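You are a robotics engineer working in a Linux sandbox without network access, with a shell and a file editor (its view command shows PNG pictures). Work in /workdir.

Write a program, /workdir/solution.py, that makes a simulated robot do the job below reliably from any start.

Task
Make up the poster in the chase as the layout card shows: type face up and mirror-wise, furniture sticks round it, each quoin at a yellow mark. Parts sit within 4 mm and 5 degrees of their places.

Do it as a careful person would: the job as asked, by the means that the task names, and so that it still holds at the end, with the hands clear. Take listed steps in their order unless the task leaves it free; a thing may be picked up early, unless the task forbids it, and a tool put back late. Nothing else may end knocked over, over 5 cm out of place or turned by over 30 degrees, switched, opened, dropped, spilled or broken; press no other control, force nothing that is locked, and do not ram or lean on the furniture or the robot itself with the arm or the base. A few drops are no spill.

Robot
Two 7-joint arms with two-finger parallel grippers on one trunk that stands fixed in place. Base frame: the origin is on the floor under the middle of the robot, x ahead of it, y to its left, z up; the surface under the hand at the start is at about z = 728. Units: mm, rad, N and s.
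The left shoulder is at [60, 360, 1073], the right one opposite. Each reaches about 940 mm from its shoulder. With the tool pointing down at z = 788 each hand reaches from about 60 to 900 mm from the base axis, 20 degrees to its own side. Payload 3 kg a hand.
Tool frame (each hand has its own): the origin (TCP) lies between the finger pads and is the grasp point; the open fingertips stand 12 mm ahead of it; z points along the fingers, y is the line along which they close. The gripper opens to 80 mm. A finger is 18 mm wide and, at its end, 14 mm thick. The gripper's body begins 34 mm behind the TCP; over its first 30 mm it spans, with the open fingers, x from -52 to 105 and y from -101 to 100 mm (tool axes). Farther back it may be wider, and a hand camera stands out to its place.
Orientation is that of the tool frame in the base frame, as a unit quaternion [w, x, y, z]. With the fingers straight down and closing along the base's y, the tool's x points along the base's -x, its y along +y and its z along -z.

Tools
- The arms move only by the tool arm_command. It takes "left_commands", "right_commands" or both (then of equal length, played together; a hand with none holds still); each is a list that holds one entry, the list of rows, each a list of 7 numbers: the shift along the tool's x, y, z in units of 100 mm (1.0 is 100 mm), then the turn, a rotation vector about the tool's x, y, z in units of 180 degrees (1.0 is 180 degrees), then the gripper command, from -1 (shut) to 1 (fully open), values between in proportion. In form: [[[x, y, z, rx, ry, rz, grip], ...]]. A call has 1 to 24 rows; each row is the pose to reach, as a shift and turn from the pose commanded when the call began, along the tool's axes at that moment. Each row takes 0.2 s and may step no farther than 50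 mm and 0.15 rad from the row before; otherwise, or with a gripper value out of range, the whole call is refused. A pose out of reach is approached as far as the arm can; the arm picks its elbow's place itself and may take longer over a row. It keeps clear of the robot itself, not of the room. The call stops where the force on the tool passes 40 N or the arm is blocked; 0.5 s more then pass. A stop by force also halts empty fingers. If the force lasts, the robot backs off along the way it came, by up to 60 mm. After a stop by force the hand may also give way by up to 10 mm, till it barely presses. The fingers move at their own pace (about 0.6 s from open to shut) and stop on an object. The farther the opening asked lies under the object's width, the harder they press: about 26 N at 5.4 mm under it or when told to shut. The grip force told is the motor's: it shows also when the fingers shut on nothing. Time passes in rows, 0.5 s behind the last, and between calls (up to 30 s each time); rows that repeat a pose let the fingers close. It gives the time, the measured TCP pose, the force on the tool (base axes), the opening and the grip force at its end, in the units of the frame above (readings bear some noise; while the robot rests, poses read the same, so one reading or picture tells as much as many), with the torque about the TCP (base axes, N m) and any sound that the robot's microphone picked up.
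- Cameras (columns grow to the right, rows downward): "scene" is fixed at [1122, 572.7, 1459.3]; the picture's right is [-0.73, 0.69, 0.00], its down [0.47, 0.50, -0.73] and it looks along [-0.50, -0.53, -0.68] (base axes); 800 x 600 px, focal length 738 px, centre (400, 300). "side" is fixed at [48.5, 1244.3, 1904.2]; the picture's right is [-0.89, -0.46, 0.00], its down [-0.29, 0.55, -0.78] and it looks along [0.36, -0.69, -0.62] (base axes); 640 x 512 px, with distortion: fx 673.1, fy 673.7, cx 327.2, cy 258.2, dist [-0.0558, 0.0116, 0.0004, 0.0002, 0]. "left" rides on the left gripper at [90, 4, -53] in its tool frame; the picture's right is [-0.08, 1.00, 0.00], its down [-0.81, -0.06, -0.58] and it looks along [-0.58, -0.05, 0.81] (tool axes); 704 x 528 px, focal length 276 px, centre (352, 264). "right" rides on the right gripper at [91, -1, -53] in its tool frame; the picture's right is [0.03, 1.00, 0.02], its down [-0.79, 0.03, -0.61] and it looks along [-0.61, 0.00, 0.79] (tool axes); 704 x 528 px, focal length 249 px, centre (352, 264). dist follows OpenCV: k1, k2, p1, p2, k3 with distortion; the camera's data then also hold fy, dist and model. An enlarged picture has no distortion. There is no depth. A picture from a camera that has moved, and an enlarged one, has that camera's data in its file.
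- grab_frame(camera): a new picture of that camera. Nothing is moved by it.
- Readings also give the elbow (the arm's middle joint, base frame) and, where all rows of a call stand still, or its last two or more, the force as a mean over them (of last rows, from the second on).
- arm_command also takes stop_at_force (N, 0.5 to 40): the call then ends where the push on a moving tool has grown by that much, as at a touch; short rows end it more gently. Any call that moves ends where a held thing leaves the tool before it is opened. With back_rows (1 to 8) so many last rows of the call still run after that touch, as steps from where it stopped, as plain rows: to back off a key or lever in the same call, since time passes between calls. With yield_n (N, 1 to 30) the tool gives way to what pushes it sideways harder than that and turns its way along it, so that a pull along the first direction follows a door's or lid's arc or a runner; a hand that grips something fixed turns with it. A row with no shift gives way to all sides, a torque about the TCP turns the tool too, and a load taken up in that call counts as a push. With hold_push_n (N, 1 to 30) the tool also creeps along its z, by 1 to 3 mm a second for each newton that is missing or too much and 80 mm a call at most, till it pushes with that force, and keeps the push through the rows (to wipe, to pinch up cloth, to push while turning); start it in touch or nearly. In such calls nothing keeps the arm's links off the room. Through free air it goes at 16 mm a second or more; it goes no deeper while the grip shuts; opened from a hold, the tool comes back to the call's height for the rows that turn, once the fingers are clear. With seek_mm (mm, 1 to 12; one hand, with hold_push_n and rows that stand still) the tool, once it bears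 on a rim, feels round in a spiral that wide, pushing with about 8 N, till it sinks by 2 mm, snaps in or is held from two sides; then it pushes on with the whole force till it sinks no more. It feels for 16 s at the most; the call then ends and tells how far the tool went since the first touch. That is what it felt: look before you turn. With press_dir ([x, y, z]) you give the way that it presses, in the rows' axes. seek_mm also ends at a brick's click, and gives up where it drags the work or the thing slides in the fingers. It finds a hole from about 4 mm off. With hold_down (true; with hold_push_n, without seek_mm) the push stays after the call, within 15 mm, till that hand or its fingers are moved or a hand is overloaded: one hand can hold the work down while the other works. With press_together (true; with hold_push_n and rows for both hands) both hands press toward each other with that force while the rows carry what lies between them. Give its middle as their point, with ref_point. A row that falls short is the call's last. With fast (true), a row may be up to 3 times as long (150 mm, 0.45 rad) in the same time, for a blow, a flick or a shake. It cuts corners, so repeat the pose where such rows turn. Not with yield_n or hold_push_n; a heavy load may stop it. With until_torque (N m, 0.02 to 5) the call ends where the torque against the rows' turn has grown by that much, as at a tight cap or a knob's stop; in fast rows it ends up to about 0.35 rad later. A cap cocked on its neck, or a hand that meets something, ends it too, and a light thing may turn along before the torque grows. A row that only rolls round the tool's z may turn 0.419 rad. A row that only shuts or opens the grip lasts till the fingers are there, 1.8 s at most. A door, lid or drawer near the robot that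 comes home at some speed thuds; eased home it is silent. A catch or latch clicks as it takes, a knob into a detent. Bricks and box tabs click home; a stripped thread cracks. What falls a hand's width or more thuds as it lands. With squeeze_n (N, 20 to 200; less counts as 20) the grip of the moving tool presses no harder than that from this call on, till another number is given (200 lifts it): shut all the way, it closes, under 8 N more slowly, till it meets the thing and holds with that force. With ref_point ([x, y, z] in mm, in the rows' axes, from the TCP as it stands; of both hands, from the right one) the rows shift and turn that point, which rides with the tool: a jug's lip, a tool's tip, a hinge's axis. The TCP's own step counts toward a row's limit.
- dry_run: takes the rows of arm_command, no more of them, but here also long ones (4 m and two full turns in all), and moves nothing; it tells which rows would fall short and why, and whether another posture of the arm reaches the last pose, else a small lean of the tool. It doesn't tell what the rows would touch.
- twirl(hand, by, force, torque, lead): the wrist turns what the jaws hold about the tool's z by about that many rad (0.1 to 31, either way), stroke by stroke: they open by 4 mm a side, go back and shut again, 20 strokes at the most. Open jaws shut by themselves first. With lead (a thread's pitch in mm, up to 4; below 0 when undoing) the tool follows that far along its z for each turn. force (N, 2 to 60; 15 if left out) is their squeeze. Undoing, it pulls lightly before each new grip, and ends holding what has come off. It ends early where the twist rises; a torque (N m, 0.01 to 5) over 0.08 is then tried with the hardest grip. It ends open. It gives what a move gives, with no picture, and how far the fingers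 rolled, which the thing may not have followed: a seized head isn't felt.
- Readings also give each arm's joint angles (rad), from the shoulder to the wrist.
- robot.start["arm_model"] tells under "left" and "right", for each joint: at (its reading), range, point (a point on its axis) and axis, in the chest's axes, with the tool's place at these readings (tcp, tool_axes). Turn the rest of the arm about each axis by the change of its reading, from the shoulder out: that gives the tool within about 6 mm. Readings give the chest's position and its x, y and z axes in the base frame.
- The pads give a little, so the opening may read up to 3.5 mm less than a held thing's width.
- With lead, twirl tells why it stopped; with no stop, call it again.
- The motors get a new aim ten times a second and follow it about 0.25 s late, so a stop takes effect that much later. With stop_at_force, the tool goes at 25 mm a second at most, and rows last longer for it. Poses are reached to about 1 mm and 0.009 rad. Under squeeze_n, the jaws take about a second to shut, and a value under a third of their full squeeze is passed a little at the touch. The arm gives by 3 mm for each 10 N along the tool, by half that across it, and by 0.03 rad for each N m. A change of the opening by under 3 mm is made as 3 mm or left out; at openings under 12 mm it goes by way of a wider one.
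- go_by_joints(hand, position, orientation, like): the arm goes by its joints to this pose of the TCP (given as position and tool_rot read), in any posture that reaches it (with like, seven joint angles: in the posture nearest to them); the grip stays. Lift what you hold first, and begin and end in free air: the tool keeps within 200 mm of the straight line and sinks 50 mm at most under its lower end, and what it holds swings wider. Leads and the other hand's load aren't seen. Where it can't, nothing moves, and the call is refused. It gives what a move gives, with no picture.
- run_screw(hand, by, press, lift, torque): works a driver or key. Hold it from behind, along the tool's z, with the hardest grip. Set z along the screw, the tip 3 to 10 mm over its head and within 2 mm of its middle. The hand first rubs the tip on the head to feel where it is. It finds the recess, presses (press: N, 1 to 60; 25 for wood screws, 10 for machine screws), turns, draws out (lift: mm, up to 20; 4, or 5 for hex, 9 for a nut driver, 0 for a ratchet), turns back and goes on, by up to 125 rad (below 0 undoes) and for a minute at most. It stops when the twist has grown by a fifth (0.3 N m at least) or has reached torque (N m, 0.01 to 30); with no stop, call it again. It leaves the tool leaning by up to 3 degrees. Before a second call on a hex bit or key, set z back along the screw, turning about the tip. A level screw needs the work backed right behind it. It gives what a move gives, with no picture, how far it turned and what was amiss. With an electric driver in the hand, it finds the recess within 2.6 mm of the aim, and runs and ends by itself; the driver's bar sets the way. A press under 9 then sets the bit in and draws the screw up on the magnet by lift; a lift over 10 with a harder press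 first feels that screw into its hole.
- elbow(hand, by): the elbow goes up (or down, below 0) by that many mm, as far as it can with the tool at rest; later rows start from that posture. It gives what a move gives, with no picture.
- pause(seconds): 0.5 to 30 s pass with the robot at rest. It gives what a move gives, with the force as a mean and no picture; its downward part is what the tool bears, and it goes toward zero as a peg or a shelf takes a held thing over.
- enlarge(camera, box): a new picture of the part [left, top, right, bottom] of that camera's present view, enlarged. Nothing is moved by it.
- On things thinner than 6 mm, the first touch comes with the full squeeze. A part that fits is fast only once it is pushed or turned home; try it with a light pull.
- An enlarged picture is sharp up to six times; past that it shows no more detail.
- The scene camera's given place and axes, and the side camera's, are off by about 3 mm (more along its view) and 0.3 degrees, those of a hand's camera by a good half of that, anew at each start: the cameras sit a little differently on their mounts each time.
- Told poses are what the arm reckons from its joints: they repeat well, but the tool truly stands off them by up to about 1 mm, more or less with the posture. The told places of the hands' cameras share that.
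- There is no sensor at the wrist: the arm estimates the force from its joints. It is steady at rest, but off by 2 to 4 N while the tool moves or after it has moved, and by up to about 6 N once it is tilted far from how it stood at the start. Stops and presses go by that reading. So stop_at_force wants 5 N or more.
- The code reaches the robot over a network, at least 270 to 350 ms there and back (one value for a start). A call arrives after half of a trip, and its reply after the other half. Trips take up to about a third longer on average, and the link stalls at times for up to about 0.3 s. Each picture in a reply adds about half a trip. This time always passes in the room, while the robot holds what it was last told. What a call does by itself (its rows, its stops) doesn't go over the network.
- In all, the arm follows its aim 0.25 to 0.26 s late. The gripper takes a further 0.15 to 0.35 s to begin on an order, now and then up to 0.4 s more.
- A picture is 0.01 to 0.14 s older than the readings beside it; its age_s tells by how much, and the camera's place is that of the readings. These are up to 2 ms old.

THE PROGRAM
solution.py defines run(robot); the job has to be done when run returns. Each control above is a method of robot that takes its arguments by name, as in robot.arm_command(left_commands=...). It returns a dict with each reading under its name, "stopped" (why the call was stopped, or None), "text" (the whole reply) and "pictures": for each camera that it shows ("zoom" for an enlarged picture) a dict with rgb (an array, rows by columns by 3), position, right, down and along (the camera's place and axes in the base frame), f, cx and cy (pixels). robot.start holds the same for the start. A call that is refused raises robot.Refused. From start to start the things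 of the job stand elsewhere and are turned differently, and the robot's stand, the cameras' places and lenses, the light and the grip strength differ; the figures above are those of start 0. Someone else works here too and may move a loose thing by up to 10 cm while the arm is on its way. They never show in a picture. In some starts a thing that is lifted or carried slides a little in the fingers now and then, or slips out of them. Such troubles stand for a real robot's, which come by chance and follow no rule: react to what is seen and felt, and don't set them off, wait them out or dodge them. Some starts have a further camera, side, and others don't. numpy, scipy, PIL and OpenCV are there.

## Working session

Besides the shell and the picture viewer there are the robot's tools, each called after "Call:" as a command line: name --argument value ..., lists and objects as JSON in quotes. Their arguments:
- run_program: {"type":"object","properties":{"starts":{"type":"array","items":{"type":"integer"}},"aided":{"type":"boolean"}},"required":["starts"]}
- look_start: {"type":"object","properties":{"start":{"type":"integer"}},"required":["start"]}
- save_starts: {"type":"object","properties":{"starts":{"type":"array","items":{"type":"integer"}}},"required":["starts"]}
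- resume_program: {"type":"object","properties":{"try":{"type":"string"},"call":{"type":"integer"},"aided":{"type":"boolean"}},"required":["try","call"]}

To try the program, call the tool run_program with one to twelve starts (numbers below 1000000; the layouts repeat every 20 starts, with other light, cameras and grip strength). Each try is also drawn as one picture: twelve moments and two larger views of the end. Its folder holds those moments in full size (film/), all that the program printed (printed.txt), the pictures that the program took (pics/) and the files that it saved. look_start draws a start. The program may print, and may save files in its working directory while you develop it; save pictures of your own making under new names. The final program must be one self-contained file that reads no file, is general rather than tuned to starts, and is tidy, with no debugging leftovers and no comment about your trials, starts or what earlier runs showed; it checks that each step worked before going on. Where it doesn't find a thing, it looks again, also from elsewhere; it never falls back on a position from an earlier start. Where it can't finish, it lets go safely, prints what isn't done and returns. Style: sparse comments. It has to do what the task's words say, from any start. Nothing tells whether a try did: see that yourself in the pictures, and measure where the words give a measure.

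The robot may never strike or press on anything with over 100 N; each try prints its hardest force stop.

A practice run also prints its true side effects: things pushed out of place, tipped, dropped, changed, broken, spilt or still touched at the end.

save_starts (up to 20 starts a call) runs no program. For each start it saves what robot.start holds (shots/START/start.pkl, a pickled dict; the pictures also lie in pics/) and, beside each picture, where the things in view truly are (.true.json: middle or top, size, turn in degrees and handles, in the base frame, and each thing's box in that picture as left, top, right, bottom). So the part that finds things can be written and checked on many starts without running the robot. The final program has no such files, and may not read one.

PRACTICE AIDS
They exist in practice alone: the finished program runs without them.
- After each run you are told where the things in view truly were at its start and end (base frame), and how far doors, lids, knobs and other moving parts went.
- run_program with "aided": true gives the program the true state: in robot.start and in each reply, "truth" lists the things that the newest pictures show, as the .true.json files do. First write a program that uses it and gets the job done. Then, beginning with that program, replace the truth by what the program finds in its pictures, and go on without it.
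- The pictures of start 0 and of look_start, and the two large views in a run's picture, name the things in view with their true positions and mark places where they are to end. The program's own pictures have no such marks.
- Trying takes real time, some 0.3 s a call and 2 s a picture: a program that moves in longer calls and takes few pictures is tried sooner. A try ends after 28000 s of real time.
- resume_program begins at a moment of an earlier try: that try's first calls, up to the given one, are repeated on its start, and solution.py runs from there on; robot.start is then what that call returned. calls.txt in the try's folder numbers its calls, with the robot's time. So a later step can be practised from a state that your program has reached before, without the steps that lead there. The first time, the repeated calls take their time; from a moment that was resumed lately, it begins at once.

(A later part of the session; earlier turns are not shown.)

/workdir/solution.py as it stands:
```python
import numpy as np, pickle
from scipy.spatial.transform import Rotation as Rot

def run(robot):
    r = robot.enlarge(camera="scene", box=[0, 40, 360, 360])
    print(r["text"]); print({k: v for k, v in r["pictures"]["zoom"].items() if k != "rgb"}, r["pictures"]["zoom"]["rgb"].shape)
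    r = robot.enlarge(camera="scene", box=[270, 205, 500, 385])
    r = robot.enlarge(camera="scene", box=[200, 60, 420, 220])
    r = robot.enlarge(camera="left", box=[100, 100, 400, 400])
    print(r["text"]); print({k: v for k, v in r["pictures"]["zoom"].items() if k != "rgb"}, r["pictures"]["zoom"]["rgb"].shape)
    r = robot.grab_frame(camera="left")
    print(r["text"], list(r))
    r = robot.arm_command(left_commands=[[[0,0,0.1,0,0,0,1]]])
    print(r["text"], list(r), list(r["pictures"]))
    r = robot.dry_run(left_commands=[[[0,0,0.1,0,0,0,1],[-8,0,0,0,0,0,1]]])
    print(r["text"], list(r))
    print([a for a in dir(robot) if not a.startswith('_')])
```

Call:
run_program --starts '[8]'

```text
start 8: the program ran to its end; ended at 4 s after 7 calls; force stops 0; side effects: none; picture: runs/002_start8/film.png
truly, at the start (base frame, mm): wide furniture stick middle [597.0, -219.0, 737.0], turned 88.0 degrees; wide furniture stick middle [667.0, -229.0, 737.0], turned -108.0 degrees; poster letter t middle [688.0, 261.0, 741.0], turned -83.0 degrees; poster letter n middle [393.0, 313.0, 741.0], turned 43.0 degrees; poster letter i middle [621.0, 371.0, 741.0], turned 140.0 degrees; poster letter r middle [548.0, 301.0, 741.0], turned -168.0 degrees; poster letter p middle [491.0, -312.0, 741.0], turned 15.0 degrees; star ornament middle [579.0, 221.0, 741.0], turned -18.0 degrees; poster letter e middle [460.0, 217.0, 741.0], turned 22.0 degrees; poster letter l middle [764.0, -40.0, 741.0], turned -157.0 degrees; poster letter a middle [484.0, 309.0, 741.0], turned -75.0 degrees; poster letter s middle [435.0, 80.0, 741.0], turned -101.0 degrees; thick brass rule middle [556.0, -119.0, 741.0], turned 11.0 degrees; narrow furniture stick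 middle [734.0, -233.0, 737.0], turned 89.0 degrees; narrow furniture stick middle [533.0, -239.0, 737.0], turned -86.0 degrees; poster quoin middle [420.0, -105.0, 738.0], turned 65.0 degrees
truly, at the end (base frame, mm): wide furniture stick middle [597.0, -219.0, 737.0], turned 88.0 degrees; wide furniture stick middle [667.0, -229.0, 737.0], turned -108.0 degrees; poster letter t middle [688.0, 261.0, 741.0], turned -83.0 degrees; poster letter n middle [393.0, 313.0, 741.0], turned 43.0 degrees; poster letter i middle [621.0, 371.0, 741.0], turned 140.0 degrees; poster letter r middle [548.0, 301.0, 741.0], turned -168.0 degrees; poster letter p middle [491.0, -312.0, 741.0], turned 15.0 degrees; star ornament middle [579.0, 221.0, 741.0], turned -18.0 degrees; poster letter e middle [460.0, 217.0, 741.0], turned 22.0 degrees; poster letter l middle [764.0, -40.0, 741.0], turned -157.0 degrees; poster letter a middle [484.0, 309.0, 741.0], turned -75.0 degrees; poster letter s middle [435.0, 80.0, 741.0], turned -101.0 degrees; thick brass rule middle [556.0, -119.0, 741.0], turned 11.0 degrees; narrow furniture stick middle [734.0, -233.0, 737.0], turned 89.0 degrees; narrow furniture stick middle [533.0, -239.0, 737.0], turned -86.0 degrees; poster quoin middle [420.0, -105.0, 738.0], turned 65.0 degrees
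1.87 times; it has an f, cx and cy of its own
{'position': array([ 140.2,  618.9, 1479.8]), 'right': array([-0.8026, -0.5966,  0.    ]), 'down': array([-0.4279,  0.5757, -0.6968]), 'along': array([ 0.4157, -0.5592, -0.7173]), 'f': 1400.0, 'cx': 750.0, 'cy': 487.5, 'age_s': 0.102} (600, 800, 3)
1.76 times; it has an f, cx and cy of its own
{'position': array([ 520.1,  139.9, 1088.1]), 'right': array([0.0164, 0.9969, 0.077 ]), 'down': array([ 0.8346, -0.0561,  0.548 ]), 'along': array([ 0.5506,  0.0553, -0.8329]), 'f': 445.6, 'cx': 531.5, 'cy': 288.6, 'age_s': 0.02} (528, 704, 3)
taken ['stopped', 'text', 'taken', 'pictures']
time: 3.1
left_position: [609.3, 138.4, 1024.7]
left_tool_rot: [0.0, -0.001, 1.0, 0.0]
left_ft_force: [0.0, -0.9, 1.6]
left_torque: [0.27, -0.1, -0.04]
left_grip_width: 80.1
left_grasp_force: 0.1
left_joint angles: [0.309, 0.176, 0.077, 1.965, -0.016, 1.0, 0.396]
left_elbow: [188.0, 311.9, 1370.2]
right_position: [554.5, -347.0, 1016.5]
right_tool_rot: [0.0, 0.0, 1.0, 0.0]
right_ft_force: [0.0, -0.2, -0.1]
right_torque: [0.03, -0.04, 0.01]
right_grip_width: 80.1
right_grasp_force: 0.1
right_joint angles: [0.019, -0.091, 0.007, 2.325, 0.0, 0.908, 0.024]
right_elbow: [114.0, -357.8, 1394.8]
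left joints allow a turn about the tool's z of: [4.014, -1.745]
chest position: [-0.1, -0.0, 1073.0]
chest axes: [[1.0, 0.0, 0.0001], [0.0, 1.0, 0.0], [-0.0001, 0.0, 1.0]] ['stopped', 'text', 'time', 'left_position', 'left_tool_rot', 'left_ft_force', 'left_torque', 'left_grip_width', 'left_grasp_force', 'left_joint angles', 'left_elbow', 'right_position', 'right_tool_rot', 'right_ft_force', 'right_torque', 'right_grip_width', 'right_grasp_force', 'right_joint angles', 'right_elbow', "left joints allow a turn about the tool's z of", 'chest position', 'chest axes', 'pictures'] []
left hand would fall short: row 2 (row 2: the arm is stretched; short by 589.0 mm and 0.0 rad; no clear posture reaches the last pose from here) ['stopped', 'text', 'left hand would fall short', 'pictures']
['Refused', 'start']
```

```bash
cd /workdir; ls -R runs/002_start8; cat runs/002_start8/calls.txt
```

```text
runs/002_start8:
calls.txt
film
film.png
pics
printed.txt
solution.py

runs/002_start8/film:
00_0s.png
01_0s.png
02_0s.png
03_0s.png
04_0s.png
05_0s.png
06_4s.png
07_4s.png
08_4s.png
09_4s.png
10_4s.png
11_4s.png

runs/002_start8/pics:
000_left.json
000_left.png
000_right.json
000_right.png
000_scene.json
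000_scene.png
000_side.json
000_side.png
001_zoom.json
001_zoom.png
002_zoom.json
002_zoom.png
003_zoom.json
003_zoom.png
004_zoom.json
004_zoom.png
005_left.json
005_left.png
1 0.2 s enlarge
2 0.6 s enlarge
3 1.1 s enlarge
4 1.5 s enlarge
5 2.0 s grab_frame
6 3.1 s arm_command
7 3.4 s dry_run
```

View /workdir/runs/002_start8/film.png

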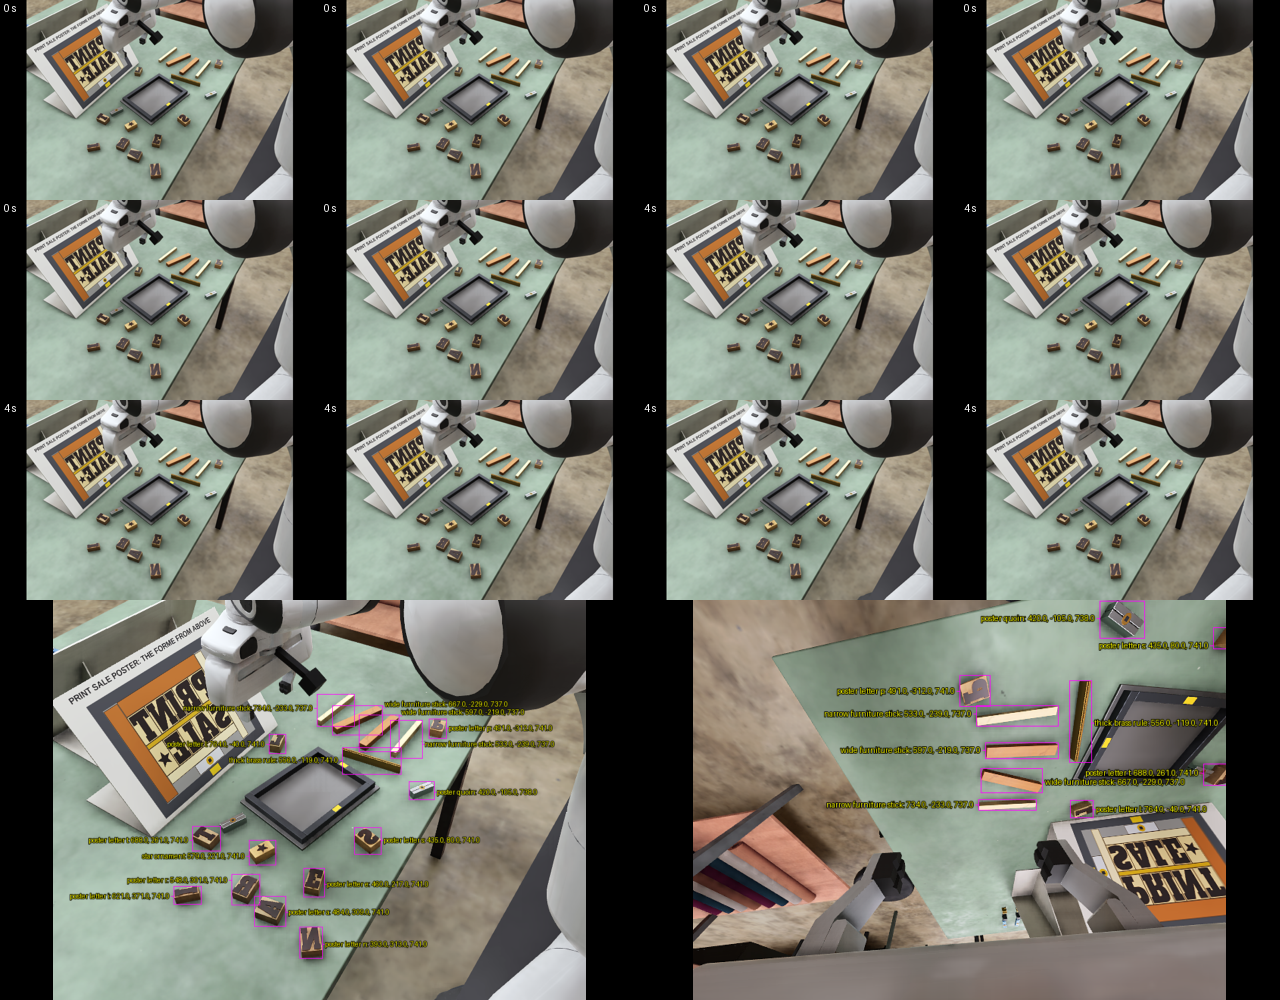

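View /workdir/runs/002_start8/pics/001_zoom.png

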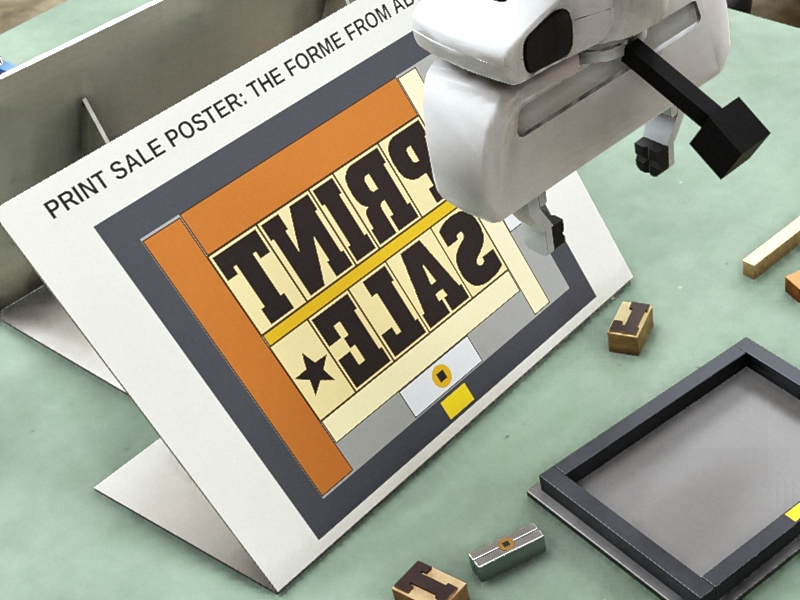

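View /workdir/runs/002_start8/pics/002_zoom.png

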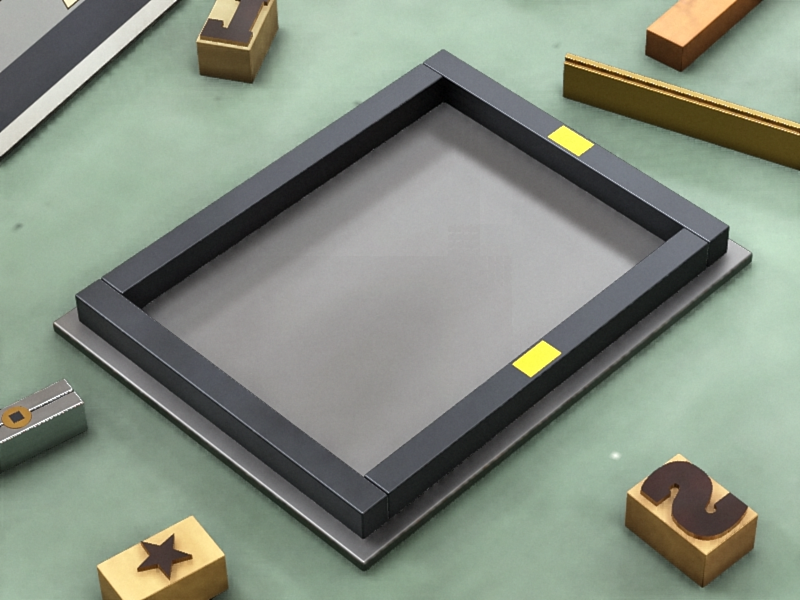

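```bash
cd /workdir; mkdir -p dev; cat > dev/base0.py <<'E'
import numpy as np, pickle
from scipy.spatial.transform import Rotation as Rot

DOWN = np.diag([-1.0, 1.0, -1.0])
def rz(a): return Rot.from_rotvec([0, 0, a]).as_matrix()
def ry(a): return Rot.from_rotvec([0, a, 0]).as_matrix()
def rx(a): return Rot.from_rotvec([a, 0, 0]).as_matrix()

class Rig:
    def __init__(s, robot):
        s.r = robot; s.st = dict(robot.start); s.grip = {'left': 1.0, 'right': 1.0}; s.log = []
        s.mount = {}
        for h in ('left', 'right'):
            if h in robot.start['pictures']: s.learn(h, robot.start['pictures'][h])
    def learn(s, h, c):
        p, R = s.pose(h)
        s.mount[h] = (R.T @ (c['position'] - p), R.T @ np.array([c['right'], c['down'], c['along']]).T, c['f'])
    def pose(s, h):
        q = s.st[h + '_tool_rot']
        return np.array(s.st[h + '_position']), Rot.from_quat(q[1:] + q[:1]).as_matrix()
    def move(s, h, p=None, R=None, width=None, step=45, hold=0, **kw):
        p0, R0 = s.pose(h)
        d = np.zeros(3) if p is None else R0.T @ (np.array(p, float) - p0)
        w = np.zeros(3) if R is None else Rot.from_matrix(R0.T @ R).as_rotvec()
        if width is not None: s.grip[h] = width / 40 - 1
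        n = int(max(1, np.ceil(np.linalg.norm(d) / step), np.ceil(np.linalg.norm(w) / .14)))
        rows = [[*map(float, d * k / n / 100), *map(float, w * k / n / np.pi), s.grip[h]] for k in range(1, n + 1)]
        rows += [rows[-1]] * hold
        r = s.r.arm_command(**{h + '_commands': [rows[:24]]}, **kw)
        s.st.update(r)
        if r['stopped']: print('stopped', r['stopped'])
        elif n > 24: return s.move(h, p, R, width, step, hold, **kw)
        return r
    def shot(s, h, tag=''):
        c = s.r.grab_frame(camera=h)['pictures'][h]
        if h in ('left', 'right') and h not in s.mount: s.learn(h, c)
        s.log.append((tag, h, c, {k: v for k, v in s.st.items() if k != 'pictures'})); return c
    def zoom(s, h, P, rad, tag=''):
        p, R = s.pose(h); t, M, f = s.mount[h]
        q = (R @ M).T @ (np.array(P) - p - R @ t)
        u, v = 352 + f * q[0] / q[2], 264 + f * q[1] / q[2]
        k = max(44, f * rad / q[2] * np.linalg.norm(q) / q[2])
        box = [int(max(0, u - k * 4 / 3)), int(max(0, v - k)), int(min(704, u + k * 4 / 3)), int(min(528, v + k))]
        c = s.r.enlarge(camera=h, box=box)['pictures']['zoom']
        s.log.append((tag, h, c, {k: v for k, v in s.st.items() if k != 'pictures'})); return c
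    def campose(s, h, C, R):
        s.move(h, np.array(C) - R @ s.mount[h][0], R, hold=1)
    def save(s): pickle.dump(s.log, open('log.pkl', 'wb'))
E
cat dev/base0.py - > solution.py <<'E'

def run(robot):
    g = Rig(robot)
    print(robot.start.get('truth'))
    g.move('right', [450, -400, 1000], DOWN)
    LOOK = DOWN @ ry(0.6)
    print(LOOK @ g.mount['left'][1])
    g.campose('left', [590, 40, 960], LOOK)
    g.shot('left', 'chase'); g.zoom('left', [590, 40, 735], 110, 'chase')
    g.campose('left', [560, 120, 960], rz(-1.2) @ LOOK)
    g.zoom('left', [590, 40, 735], 130, 'chase')
    g.campose('left', [480, 40, 900], DOWN)
    g.zoom('left', [590, 40, 735], 110, 'chase')
    g.campose('left', [590, 80, 1060], DOWN)
    g.shot('left', 'card'); g.zoom('left', [890, 60, 850], 150, 'card')
    g.campose('left', [590, 80, 1040], DOWN @ ry(-0.7))
    g.shot('left', 'card'); g.zoom('left', [890, 60, 850], 160, 'card')
    T = {'t': (688, 261), 'n': (393, 313), 'i': (621, 371), 'r': (548, 301), 'star': (579, 221), 'e': (460, 217), 'a': (484, 309), 's': (435, 80), 'quoin': (420, -105)}
    for k, (x, y) in T.items():
        g.campose('left', [x - 10, y, 900], LOOK)
        g.zoom('left', [x, y, 750], 32, k)
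    g.move('left', [450, 400, 1000], DOWN)
    for k, (x, y) in {'p': (491, -312), 'l': (764, -40), 'rule': (556, -119)}.items():
        g.campose('right', [min(x - 10, 660), y - 30, 900], DOWN @ ry(0.2))
        g.zoom('right', [x, y, 750], 32 if k != 'rule' else 80, k)
    g.move('right', [500, -100, 900], DOWN, width=30, hold=3)
    p, R = g.pose('right')
    g.zoom('right', p, 30, 'ownfingers')
    g.move('left', [500, 150, 980], rz(-np.pi / 2) @ DOWN @ ry(-1.1), hold=1)
    g.zoom('left', p + [0, 0, 10], 35, 'fingers'); g.zoom('left', p + [0, 0, 60], 130, 'fingers')
    g.move('right', [500, -100, 900], rz(np.pi / 2) @ DOWN, hold=3)
    g.zoom('left', p + [0, 0, 10], 35, 'fingers'); g.zoom('left', p + [0, 0, 60], 130, 'fingers')
    g.save()
E
```

```text
(no output)
```

Call:
run_program --starts '[8]' --aided true

```text
start 8: the program ran to its end; ended at 65 s after 47 calls; force stops 0; side effects: none; picture: runs/003_start8/film.png
truly, at the start (base frame, mm): wide furniture stick middle [597.0, -219.0, 737.0], turned 88.0 degrees; wide furniture stick middle [667.0, -229.0, 737.0], turned -108.0 degrees; poster letter t middle [688.0, 261.0, 741.0], turned -83.0 degrees; poster letter n middle [393.0, 313.0, 741.0], turned 43.0 degrees; poster letter i middle [621.0, 371.0, 741.0], turned 140.0 degrees; poster letter r middle [548.0, 301.0, 741.0], turned -168.0 degrees; poster letter p middle [491.0, -312.0, 741.0], turned 15.0 degrees; star ornament middle [579.0, 221.0, 741.0], turned -18.0 degrees; poster letter e middle [460.0, 217.0, 741.0], turned 22.0 degrees; poster letter l middle [764.0, -40.0, 741.0], turned -157.0 degrees; poster letter a middle [484.0, 309.0, 741.0], turned -75.0 degrees; poster letter s middle [435.0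, 80.0, 741.0], turned -101.0 degrees; thick brass rule middle [556.0, -119.0, 741.0], turned 11.0 degrees; narrow furniture stick middle [734.0, -233.0, 737.0], turned 89.0 degrees; narrow furniture stick middle [533.0, -239.0, 737.0], turned -86.0 degrees; poster quoin middle [420.0, -105.0, 738.0], turned 65.0 degrees
truly, at the end (base frame, mm): wide furniture stick middle [597.0, -219.0, 737.0], turned 88.0 degrees; wide furniture stick middle [667.0, -229.0, 737.0], turned -108.0 degrees; poster letter t middle [688.0, 261.0, 741.0], turned -83.0 degrees; poster letter n middle [393.0, 313.0, 741.0], turned 43.0 degrees; poster letter i middle [621.0, 371.0, 741.0], turned 140.0 degrees; poster letter r middle [548.0, 301.0, 741.0], turned -168.0 degrees; poster letter p middle [491.0, -312.0, 741.0], turned 15.0 degrees; star ornament middle [579.0, 221.0, 741.0], turned -18.0 degrees; poster letter e middle [460.0, 217.0, 741.0], turned 22.0 degrees; poster letter l middle [764.0, -40.0, 741.0], turned -157.0 degrees; poster letter a middle [484.0, 309.0, 741.0], turned -75.0 degrees; poster letter s middle [435.0, 80.0, 741.0], turned -101.0 degrees; thick brass rule middle [556.0, -119.0, 741.0], turned 11.0 degrees; narrow furniture stick middle [734.0, -233.0, 737.0], turned 89.0 degrees; narrow furniture stick middle [533.0, -239.0, 737.0], turned -86.0 degrees; poster quoin middle [420.0, -105.0, 738.0], turned 65.0 degrees
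[{'name': 'wide furniture stick', 'centre': [597.0, -219.0, 737.0], 'size': [139.0, 21.0, 16.0], 'yaw': 88.0, 'tilt': 0, 'foot_top_z': [729.0, 745.0]}, {'name': 'wide furniture stick', 'centre': [667.0, -229.0, 737.0], 'size': [139.0, 21.0, 16.0], 'yaw': -108.0, 'tilt': 0, 'foot_top_z': [729.0, 745.0]}, {'name': 'poster letter t', 'centre': [688.0, 261.0, 741.0], 'size': [29.0, 42.0, 23.0], 'yaw': -83.0, 'tilt': 0, 'foot_top_z': [729.0, 753.0]}, {'name': 'poster letter n', 'centre': [393.0, 313.0, 741.0], 'size': [33.0, 42.0, 23.0], 'yaw': 43.0, 'tilt': 0, 'foot_top_z': [729.0, 753.0]}, {'name': 'poster letter i', 'centre': [621.0, 371.0, 741.0], 'size': [16.0, 42.0, 23.0], 'yaw': 140.0, 'tilt': 0, 'foot_top_z': [729.0, 753.0]}, {'name': 'poster letter r', 'centre': [548.0, 301.0, 741.0], 'size': [31.0, 42.0, 23.0], 'yaw': -168.0, 'tilt': 0, 'foot_top_z': [729.0, 753.0]}, {'name': 'poster letter p', 'centre': [491.0, -312.0, 741.0], 'size': [30.0, 42.0, 23.0], 'yaw': 15.0, 'tilt': 0, 'foot_top_z': [729.0, 753.0]}, {'name': 'star ornament', 'centre': [579.0, 221.0, 741.0], 'size': [24.0, 42.0, 23.0], 'yaw': -18.0, 'tilt': 0, 'foot_top_z': [729.0, 753.0]}, {'name': 'poster letter e', 'centre': [460.0, 217.0, 741.0], 'size': [27.0, 42.0, 23.0], 'yaw': 22.0, 'tilt': 0, 'foot_top_z': [729.0, 753.0]}, {'name': 'poster letter l', 'centre': [764.0, -40.0, 741.0], 'size': [26.0, 42.0, 23.0], 'yaw': -157.0, 'tilt': 0, 'foot_top_z': [729.0, 753.0]}, {'name': 'poster letter a', 'centre': [484.0, 309.0, 741.0], 'size': [33.0, 42.0, 23.0], 'yaw': -75.0, 'tilt': 0, 'foot_top_z': [729.0, 753.0]}, {'name': 'poster letter s', 'centre': [435.0, 80.0, 741.0], 'size': [29.0, 42.0, 23.0], 'yaw': -101.0, 'tilt': 0, 'foot_top_z': [729.0, 753.0]}, {'name': 'thick brass rule', 'centre': [556.0, -119.0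, 741.0], 'size': [139.0, 6.0, 23.0], 'yaw': 11.0, 'tilt': 0, 'foot_top_z': [729.0, 753.0]}, {'name': 'narrow furniture stick', 'centre': [734.0, -233.0, 737.0], 'size': [139.0, 13.0, 16.0], 'yaw': 89.0, 'tilt': 0, 'foot_top_z': [729.0, 745.0]}, {'name': 'narrow furniture stick', 'centre': [533.0, -239.0, 737.0], 'size': [139.0, 13.0, 16.0], 'yaw': -86.0, 'tilt': 0, 'foot_top_z': [729.0, 745.0]}, {'name': 'poster quoin', 'centre': [420.0, -105.0, 738.0], 'size': [52.0, 16.0, 17.0], 'yaw': 65.0, 'tilt': 0, 'foot_top_z': [729.0, 746.0]}]
[[ 0.05871496  0.9982115  -0.01577055]
 [ 0.99686521 -0.05786909  0.05419869]
 [ 0.05324747 -0.01881975 -0.99837601]]
```

```bash
cd /workdir; ls runs/003_start8; cat > dev/vis.py <<'E'
import numpy as np, cv2, pickle
def sheet(ims, cols, fn, size=None, labels=None):
    ims=[np.ascontiguousarray(i) for i in ims]
    ims=[cv2.cvtColor(i,cv2.COLOR_GRAY2RGB) if i.ndim==2 else i for i in ims]
    if size: ims=[cv2.resize(i,size,interpolation=cv2.INTER_AREA) for i in ims]
    H=max(i.shape[0] for i in ims); W=max(i.shape[1] for i in ims)
    rows=(len(ims)+cols-1)//cols
    out=np.zeros((rows*H,cols*W,3),np.uint8)
    for k,i in enumerate(ims):
        i=i.copy()
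        if labels: cv2.putText(i,str(labels[k]),(4,16),0,.55,(0,0,0),3); cv2.putText(i,str(labels[k]),(4,16),0,.55,(255,255,0),1)
        out[k//cols*H:k//cols*H+i.shape[0],k%cols*W:k%cols*W+i.shape[1]]=i
    cv2.imwrite(fn,out[:,:,::-1])
def proj(c,P):
    d=np.asarray(P,float)-c['position']; z=d@c['along']
    return np.stack([c['cx']+c['f']*(d@c['right'])/z, c['cy']+c['f']*(d@c['down'])/z],-1)
def ray(c,u,v):
    d=c['along']+c['right']*(u-c['cx'])/c['f']+c['down']*(v-c['cy'])/c['f']
    return d/np.linalg.norm(d)
E
python3 -c "
import sys; sys.path.insert(0,'dev')
from vis import *
L=pickle.load(open('runs/003_start8/log.pkl','rb'))
for i,l in enumerate(L): print(i,l[0],l[2]['f'],l[2]['position'])
sheet([L[i][2]['rgb'] for i in (1,2,3,7)],2,'tmp/a.png')
sheet([L[i][2]['rgb'] for i in range(8,20)],4,'tmp/b.png',(469,352))
sheet([L[i][2]['rgb'] for i in range(20,25)],3,'tmp/c.png',(600,450))
"
```

```text
calls.txt
film
film.png
log.pkl
pics
printed.txt
solution.py
0 chase 253.2 [590.   39.2 960.1]
1 chase 534.7 [590.   39.3 960. ]
2 chase 424.3 [560.1 119.6 961.5]
3 chase 474.0 [480.1  39.3 899.4]
4 card 253.2 [ 590.5   78.6 1059.7]
5 card 548.4 [ 590.4   78.6 1059.6]
6 card 253.2 [ 590.5   80.  1040.3]
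7 card 533.6 [ 590.6   80.  1040.3]
8 t 1215.2 [677.  260.4 899.4]
9 n 1237.7 [383.1 310.9 901.2]
10 i 1220.7 [610.6 371.3 899.2]
11 r 1220.7 [537.8 301.1 899.5]
12 star 1215.2 [569.9 220.  899.4]
13 e 1226.3 [450.8 217.4 901. ]
14 a 1220.7 [473.7 308.6 899.4]
15 s 1215.2 [424.5  79.2 899.5]
16 quoin 1226.3 [ 409.4 -105.6  899.8]
17 p 1064.7 [ 481.2 -342.   899.8]
18 l 1367.2 [660.5 -70.3 899.9]
19 rule 427.8 [ 544.4 -149.   899.6]
20 ownfingers 778.7 [ 412.8 -104.   954.7]
21 fingers 1519.0 [500.7 238.8 924.7]
22 fingers 685.5 [500.6 238.7 924.6]
23 fingers 1519.0 [500.7 238.7 924.6]
24 fingers 685.5 [500.7 238.7 924.6]
```

View /workdir/tmp/a.png

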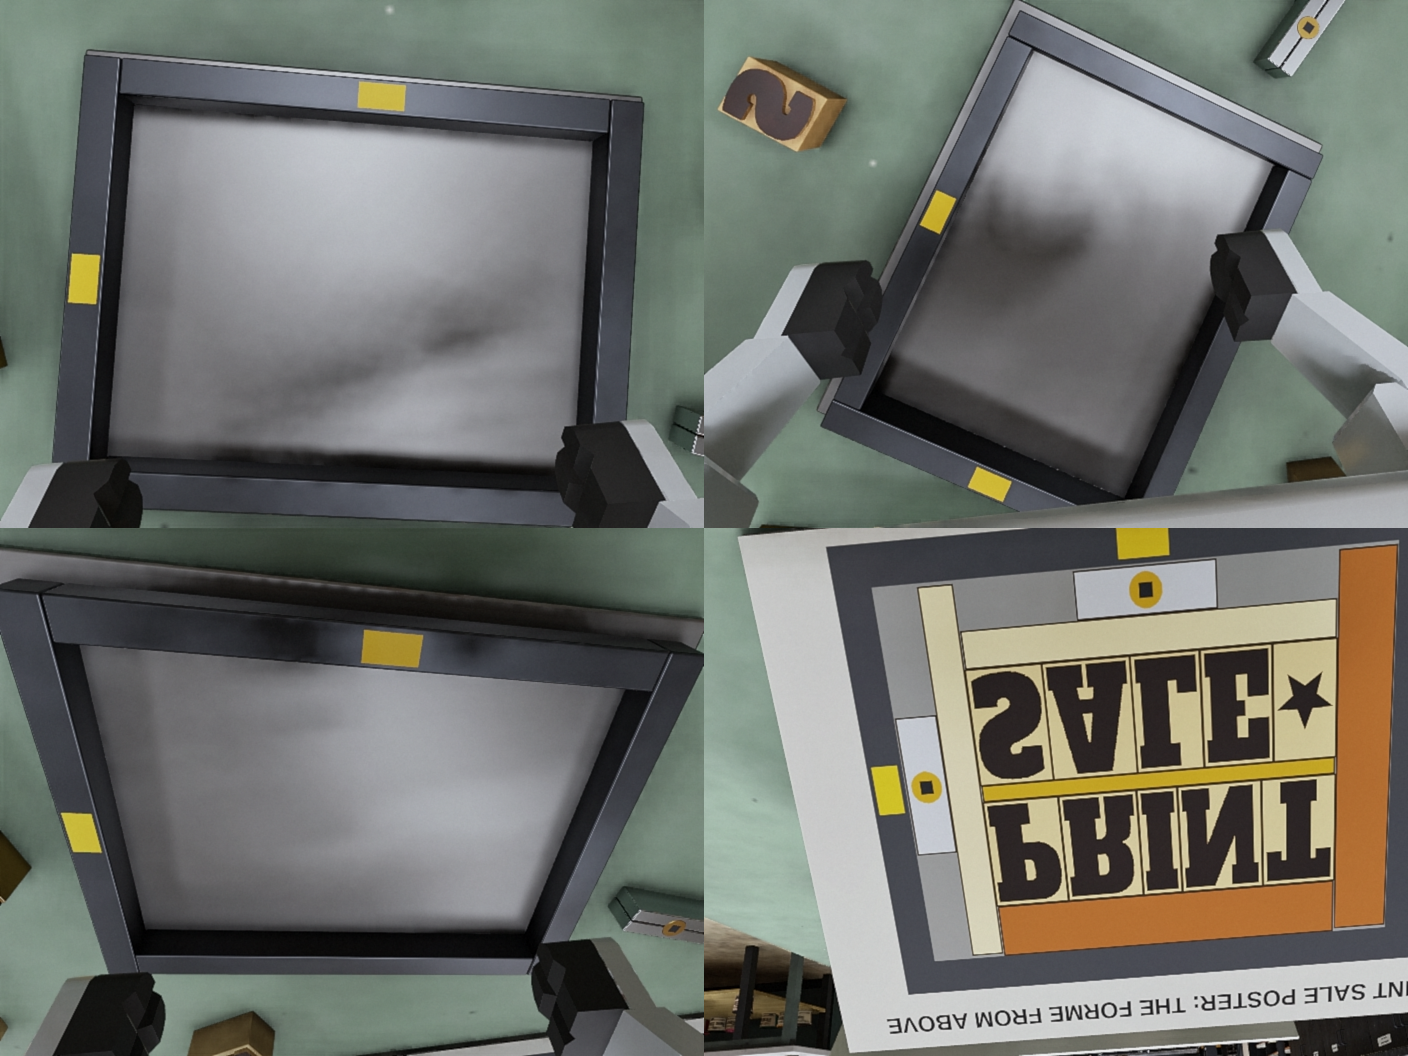

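View /workdir/tmp/b.png

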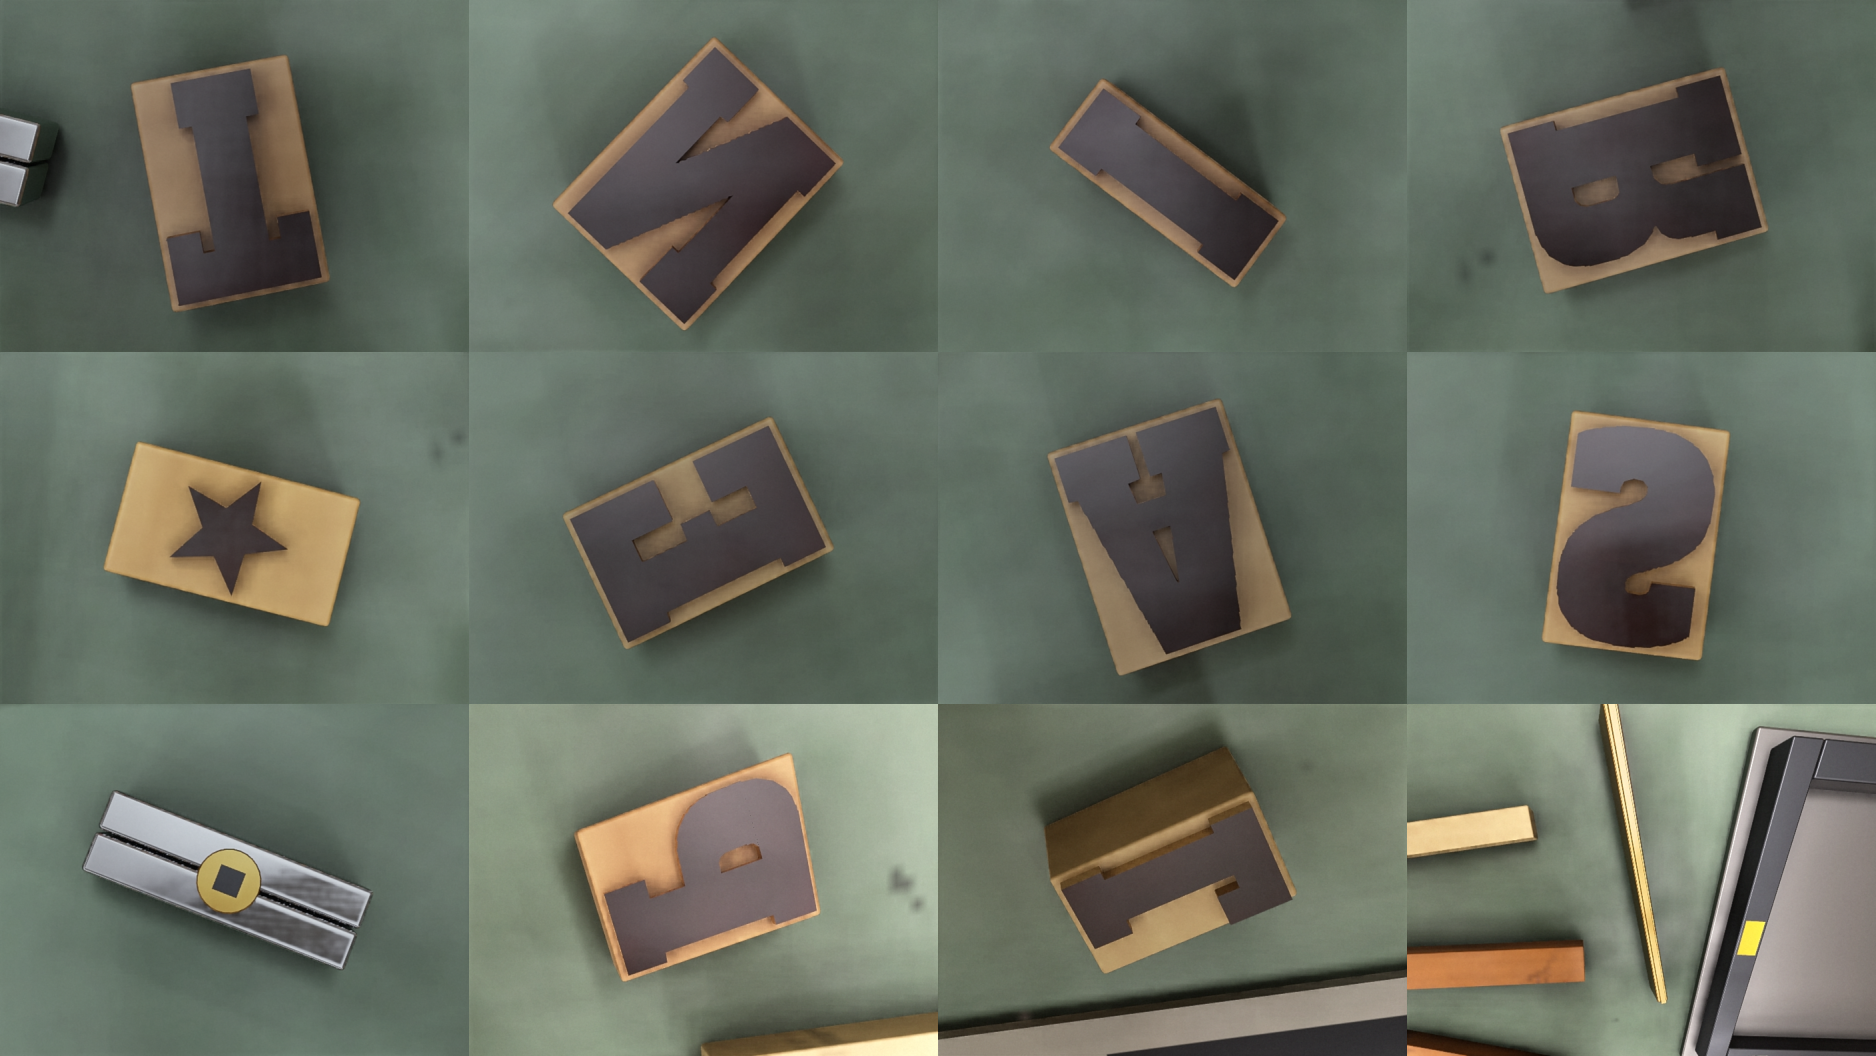

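View /workdir/tmp/c.png

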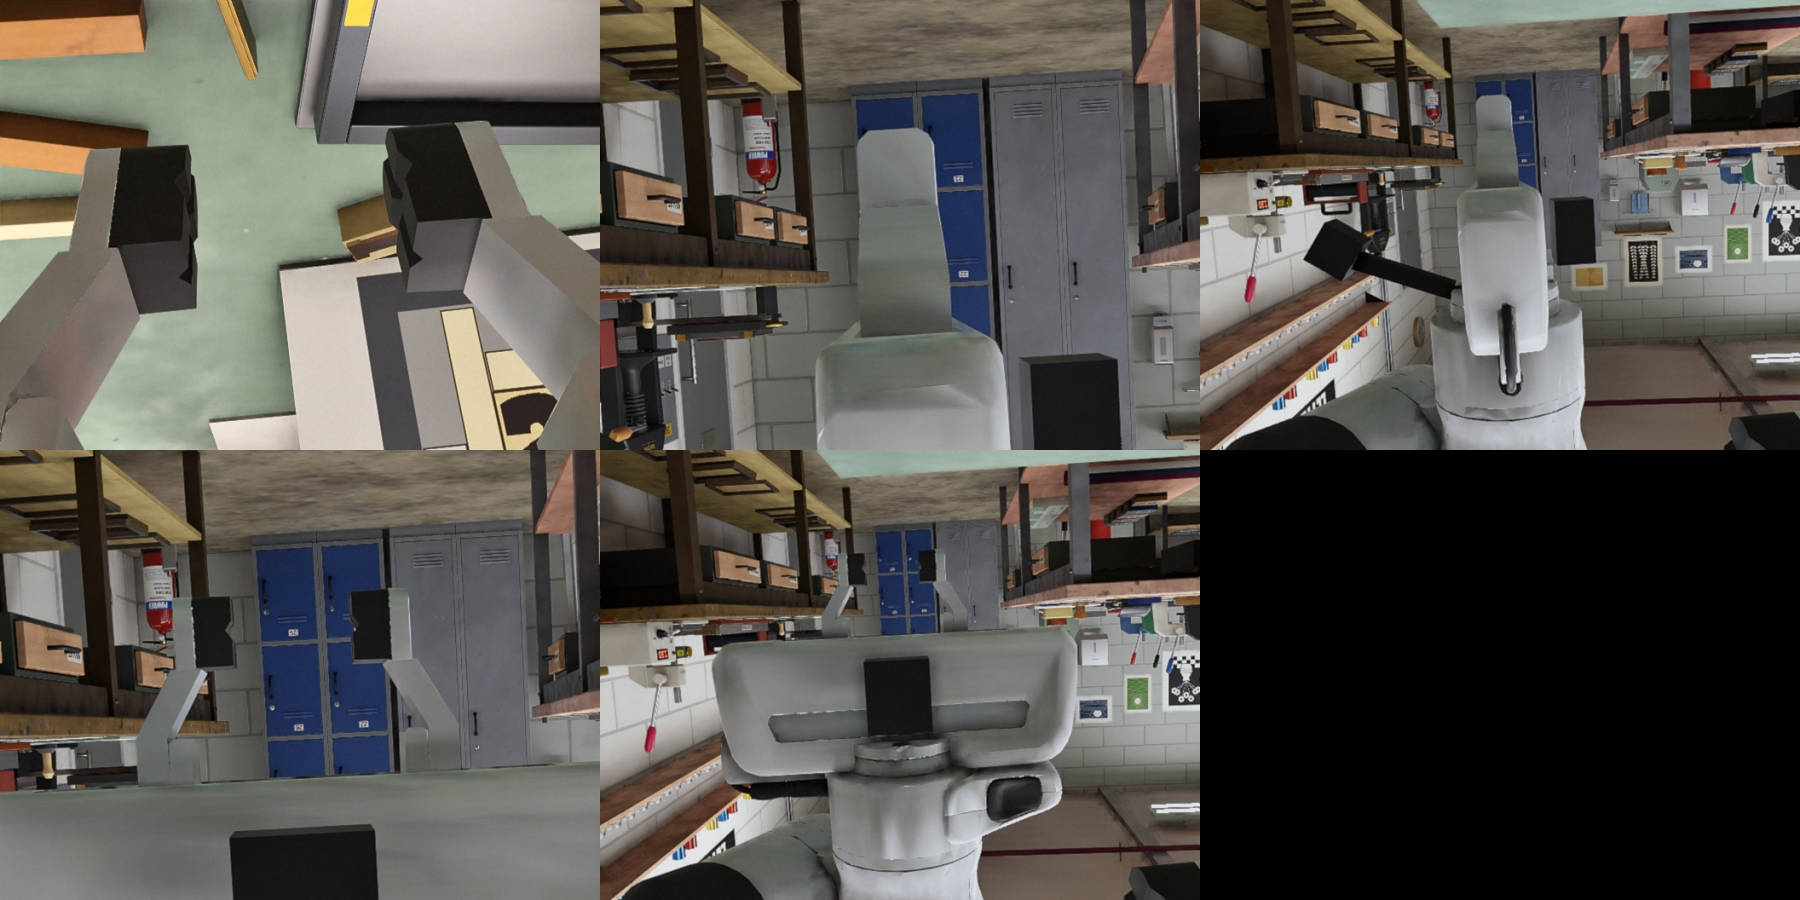

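```bash
cd /workdir; cat > tmp/m1.py <<'E'
import sys; sys.path.insert(0,'dev')
from vis import *
from scipy import ndimage as ndi
L=pickle.load(open('runs/003_start8/log.pkl','rb'))
def marks(c):
    im=c['rgb'].astype(float); m=((im[...,0]+im[...,1])/2-im[...,2]>70)&(im[...,1]>.75*im[...,0])
    n,lab,st,cen=cv2.connectedComponentsWithStats(m.astype(np.uint8))
    return [(cen[k],st[k,4]) for k in range(1,n) if st[k,4]>500]
def tri(obs):
    A=np.zeros((3,3));b=np.zeros(3)
    for c,(u,v) in obs:
        d=ray(c,u,v);M=np.eye(3)-np.outer(d,d);A+=M;b+=M@c['position']
    P=np.linalg.solve(A,b); return P,[np.round(proj(c,P)-uv,1) for c,uv in obs]
def ortho(c,o,ex,ey,xr,yr,s):
    X,Y=np.meshgrid(np.arange(*xr,s),np.arange(*yr,s))
    P=o+X[...,None]*ex+Y[...,None]*ey
    uv=proj(c,P).astype(np.float32)-.5
    return cv2.remap(c['rgb'],uv[...,0],uv[...,1],cv2.INTER_CUBIC)
if __name__=='__main__':
    C=[L[i][2] for i in (1,2,3)]
    for c in C: print(marks(c))
    def near(c,p): return min(marks(c),key=lambda m:np.linalg.norm(m[0]-p))[0]+.5
    A=tri([(c,near(c,p)) for c,p in zip(C,[(381,96),(234,212),(392,121)])]);print(A)
    B=tri([(c,near(c,p)) for c,p in zip(C,[(83,278),(286,484),(81,304)])]);print(B)
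    print(np.linalg.norm(A[0]-B[0]))
    z=(A[0][2]+B[0][2])/2
    c=C[0]
    def onz(c,u,v,z): d=ray(c,u,v); return c['position']+d*(z-c['position'][2])/d[2]
    p1=onz(c,120,94,z);p2=onz(c,609,133,z); ex=(p2-p1)/np.linalg.norm(p2-p1); ey=np.cross(ex,[0,0,1]); print(p1,p2,ex,ey)
    ims=[ortho(c,p1,ex,ey,(-30,220),(-30,170),.25) for c in C]
    ims=[(255*(i/255.)**.6).astype(np.uint8) for i in ims]
    sheet(ims,2,'tmp/a.png')
    # card
    c=L[7][2]
    src=np.float32([[872-704,587-528],[1398-704,540-528],[1383-704,927-528],[934-704,961-528]])
    H=cv2.getPerspectiveTransform(src,np.float32([[191,142],[0,142],[0,0],[191,0]])*6+100)
    cv2.imwrite('tmp/b.png',cv2.warpPerspective(c['rgb'],H,(1350,1050),flags=cv2.INTER_CUBIC)[...,::-1])
E
python3 tmp/m1.py
```

```text
[(array([381.21248916,  95.98005204]), np.int32(1153)), (array([ 83.65818182, 278.38545455]), np.int32(1375))]
[(array([233.66585956, 211.62590799]), np.int32(826)), (array([285.35714286, 483.78571429]), np.int32(840))]
[(array([391.04357298, 120.22875817]), np.int32(1836)), (array([ 81.19734513, 304.02035398]), np.int32(1130))]
(array([525.45941194,  53.90356384, 752.44995988]), [array([-0.5, -1.5]), array([ 1.2, -0.3]), array([-0.2,  0.3])])
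(array([589.79201877, -62.54587615, 752.3648986 ]), [array([-0.7, -1.3]), array([ 1.2, -0.4]), array([-0.1,  0.1])])
133.03820357819617
[520.87870946 -45.52839426 752.40742924] [544.48764706 144.08512688 752.40742924] [0.12355677 0.99233751 0.        ] [ 0.99233751 -0.12355677  0.        ]
```

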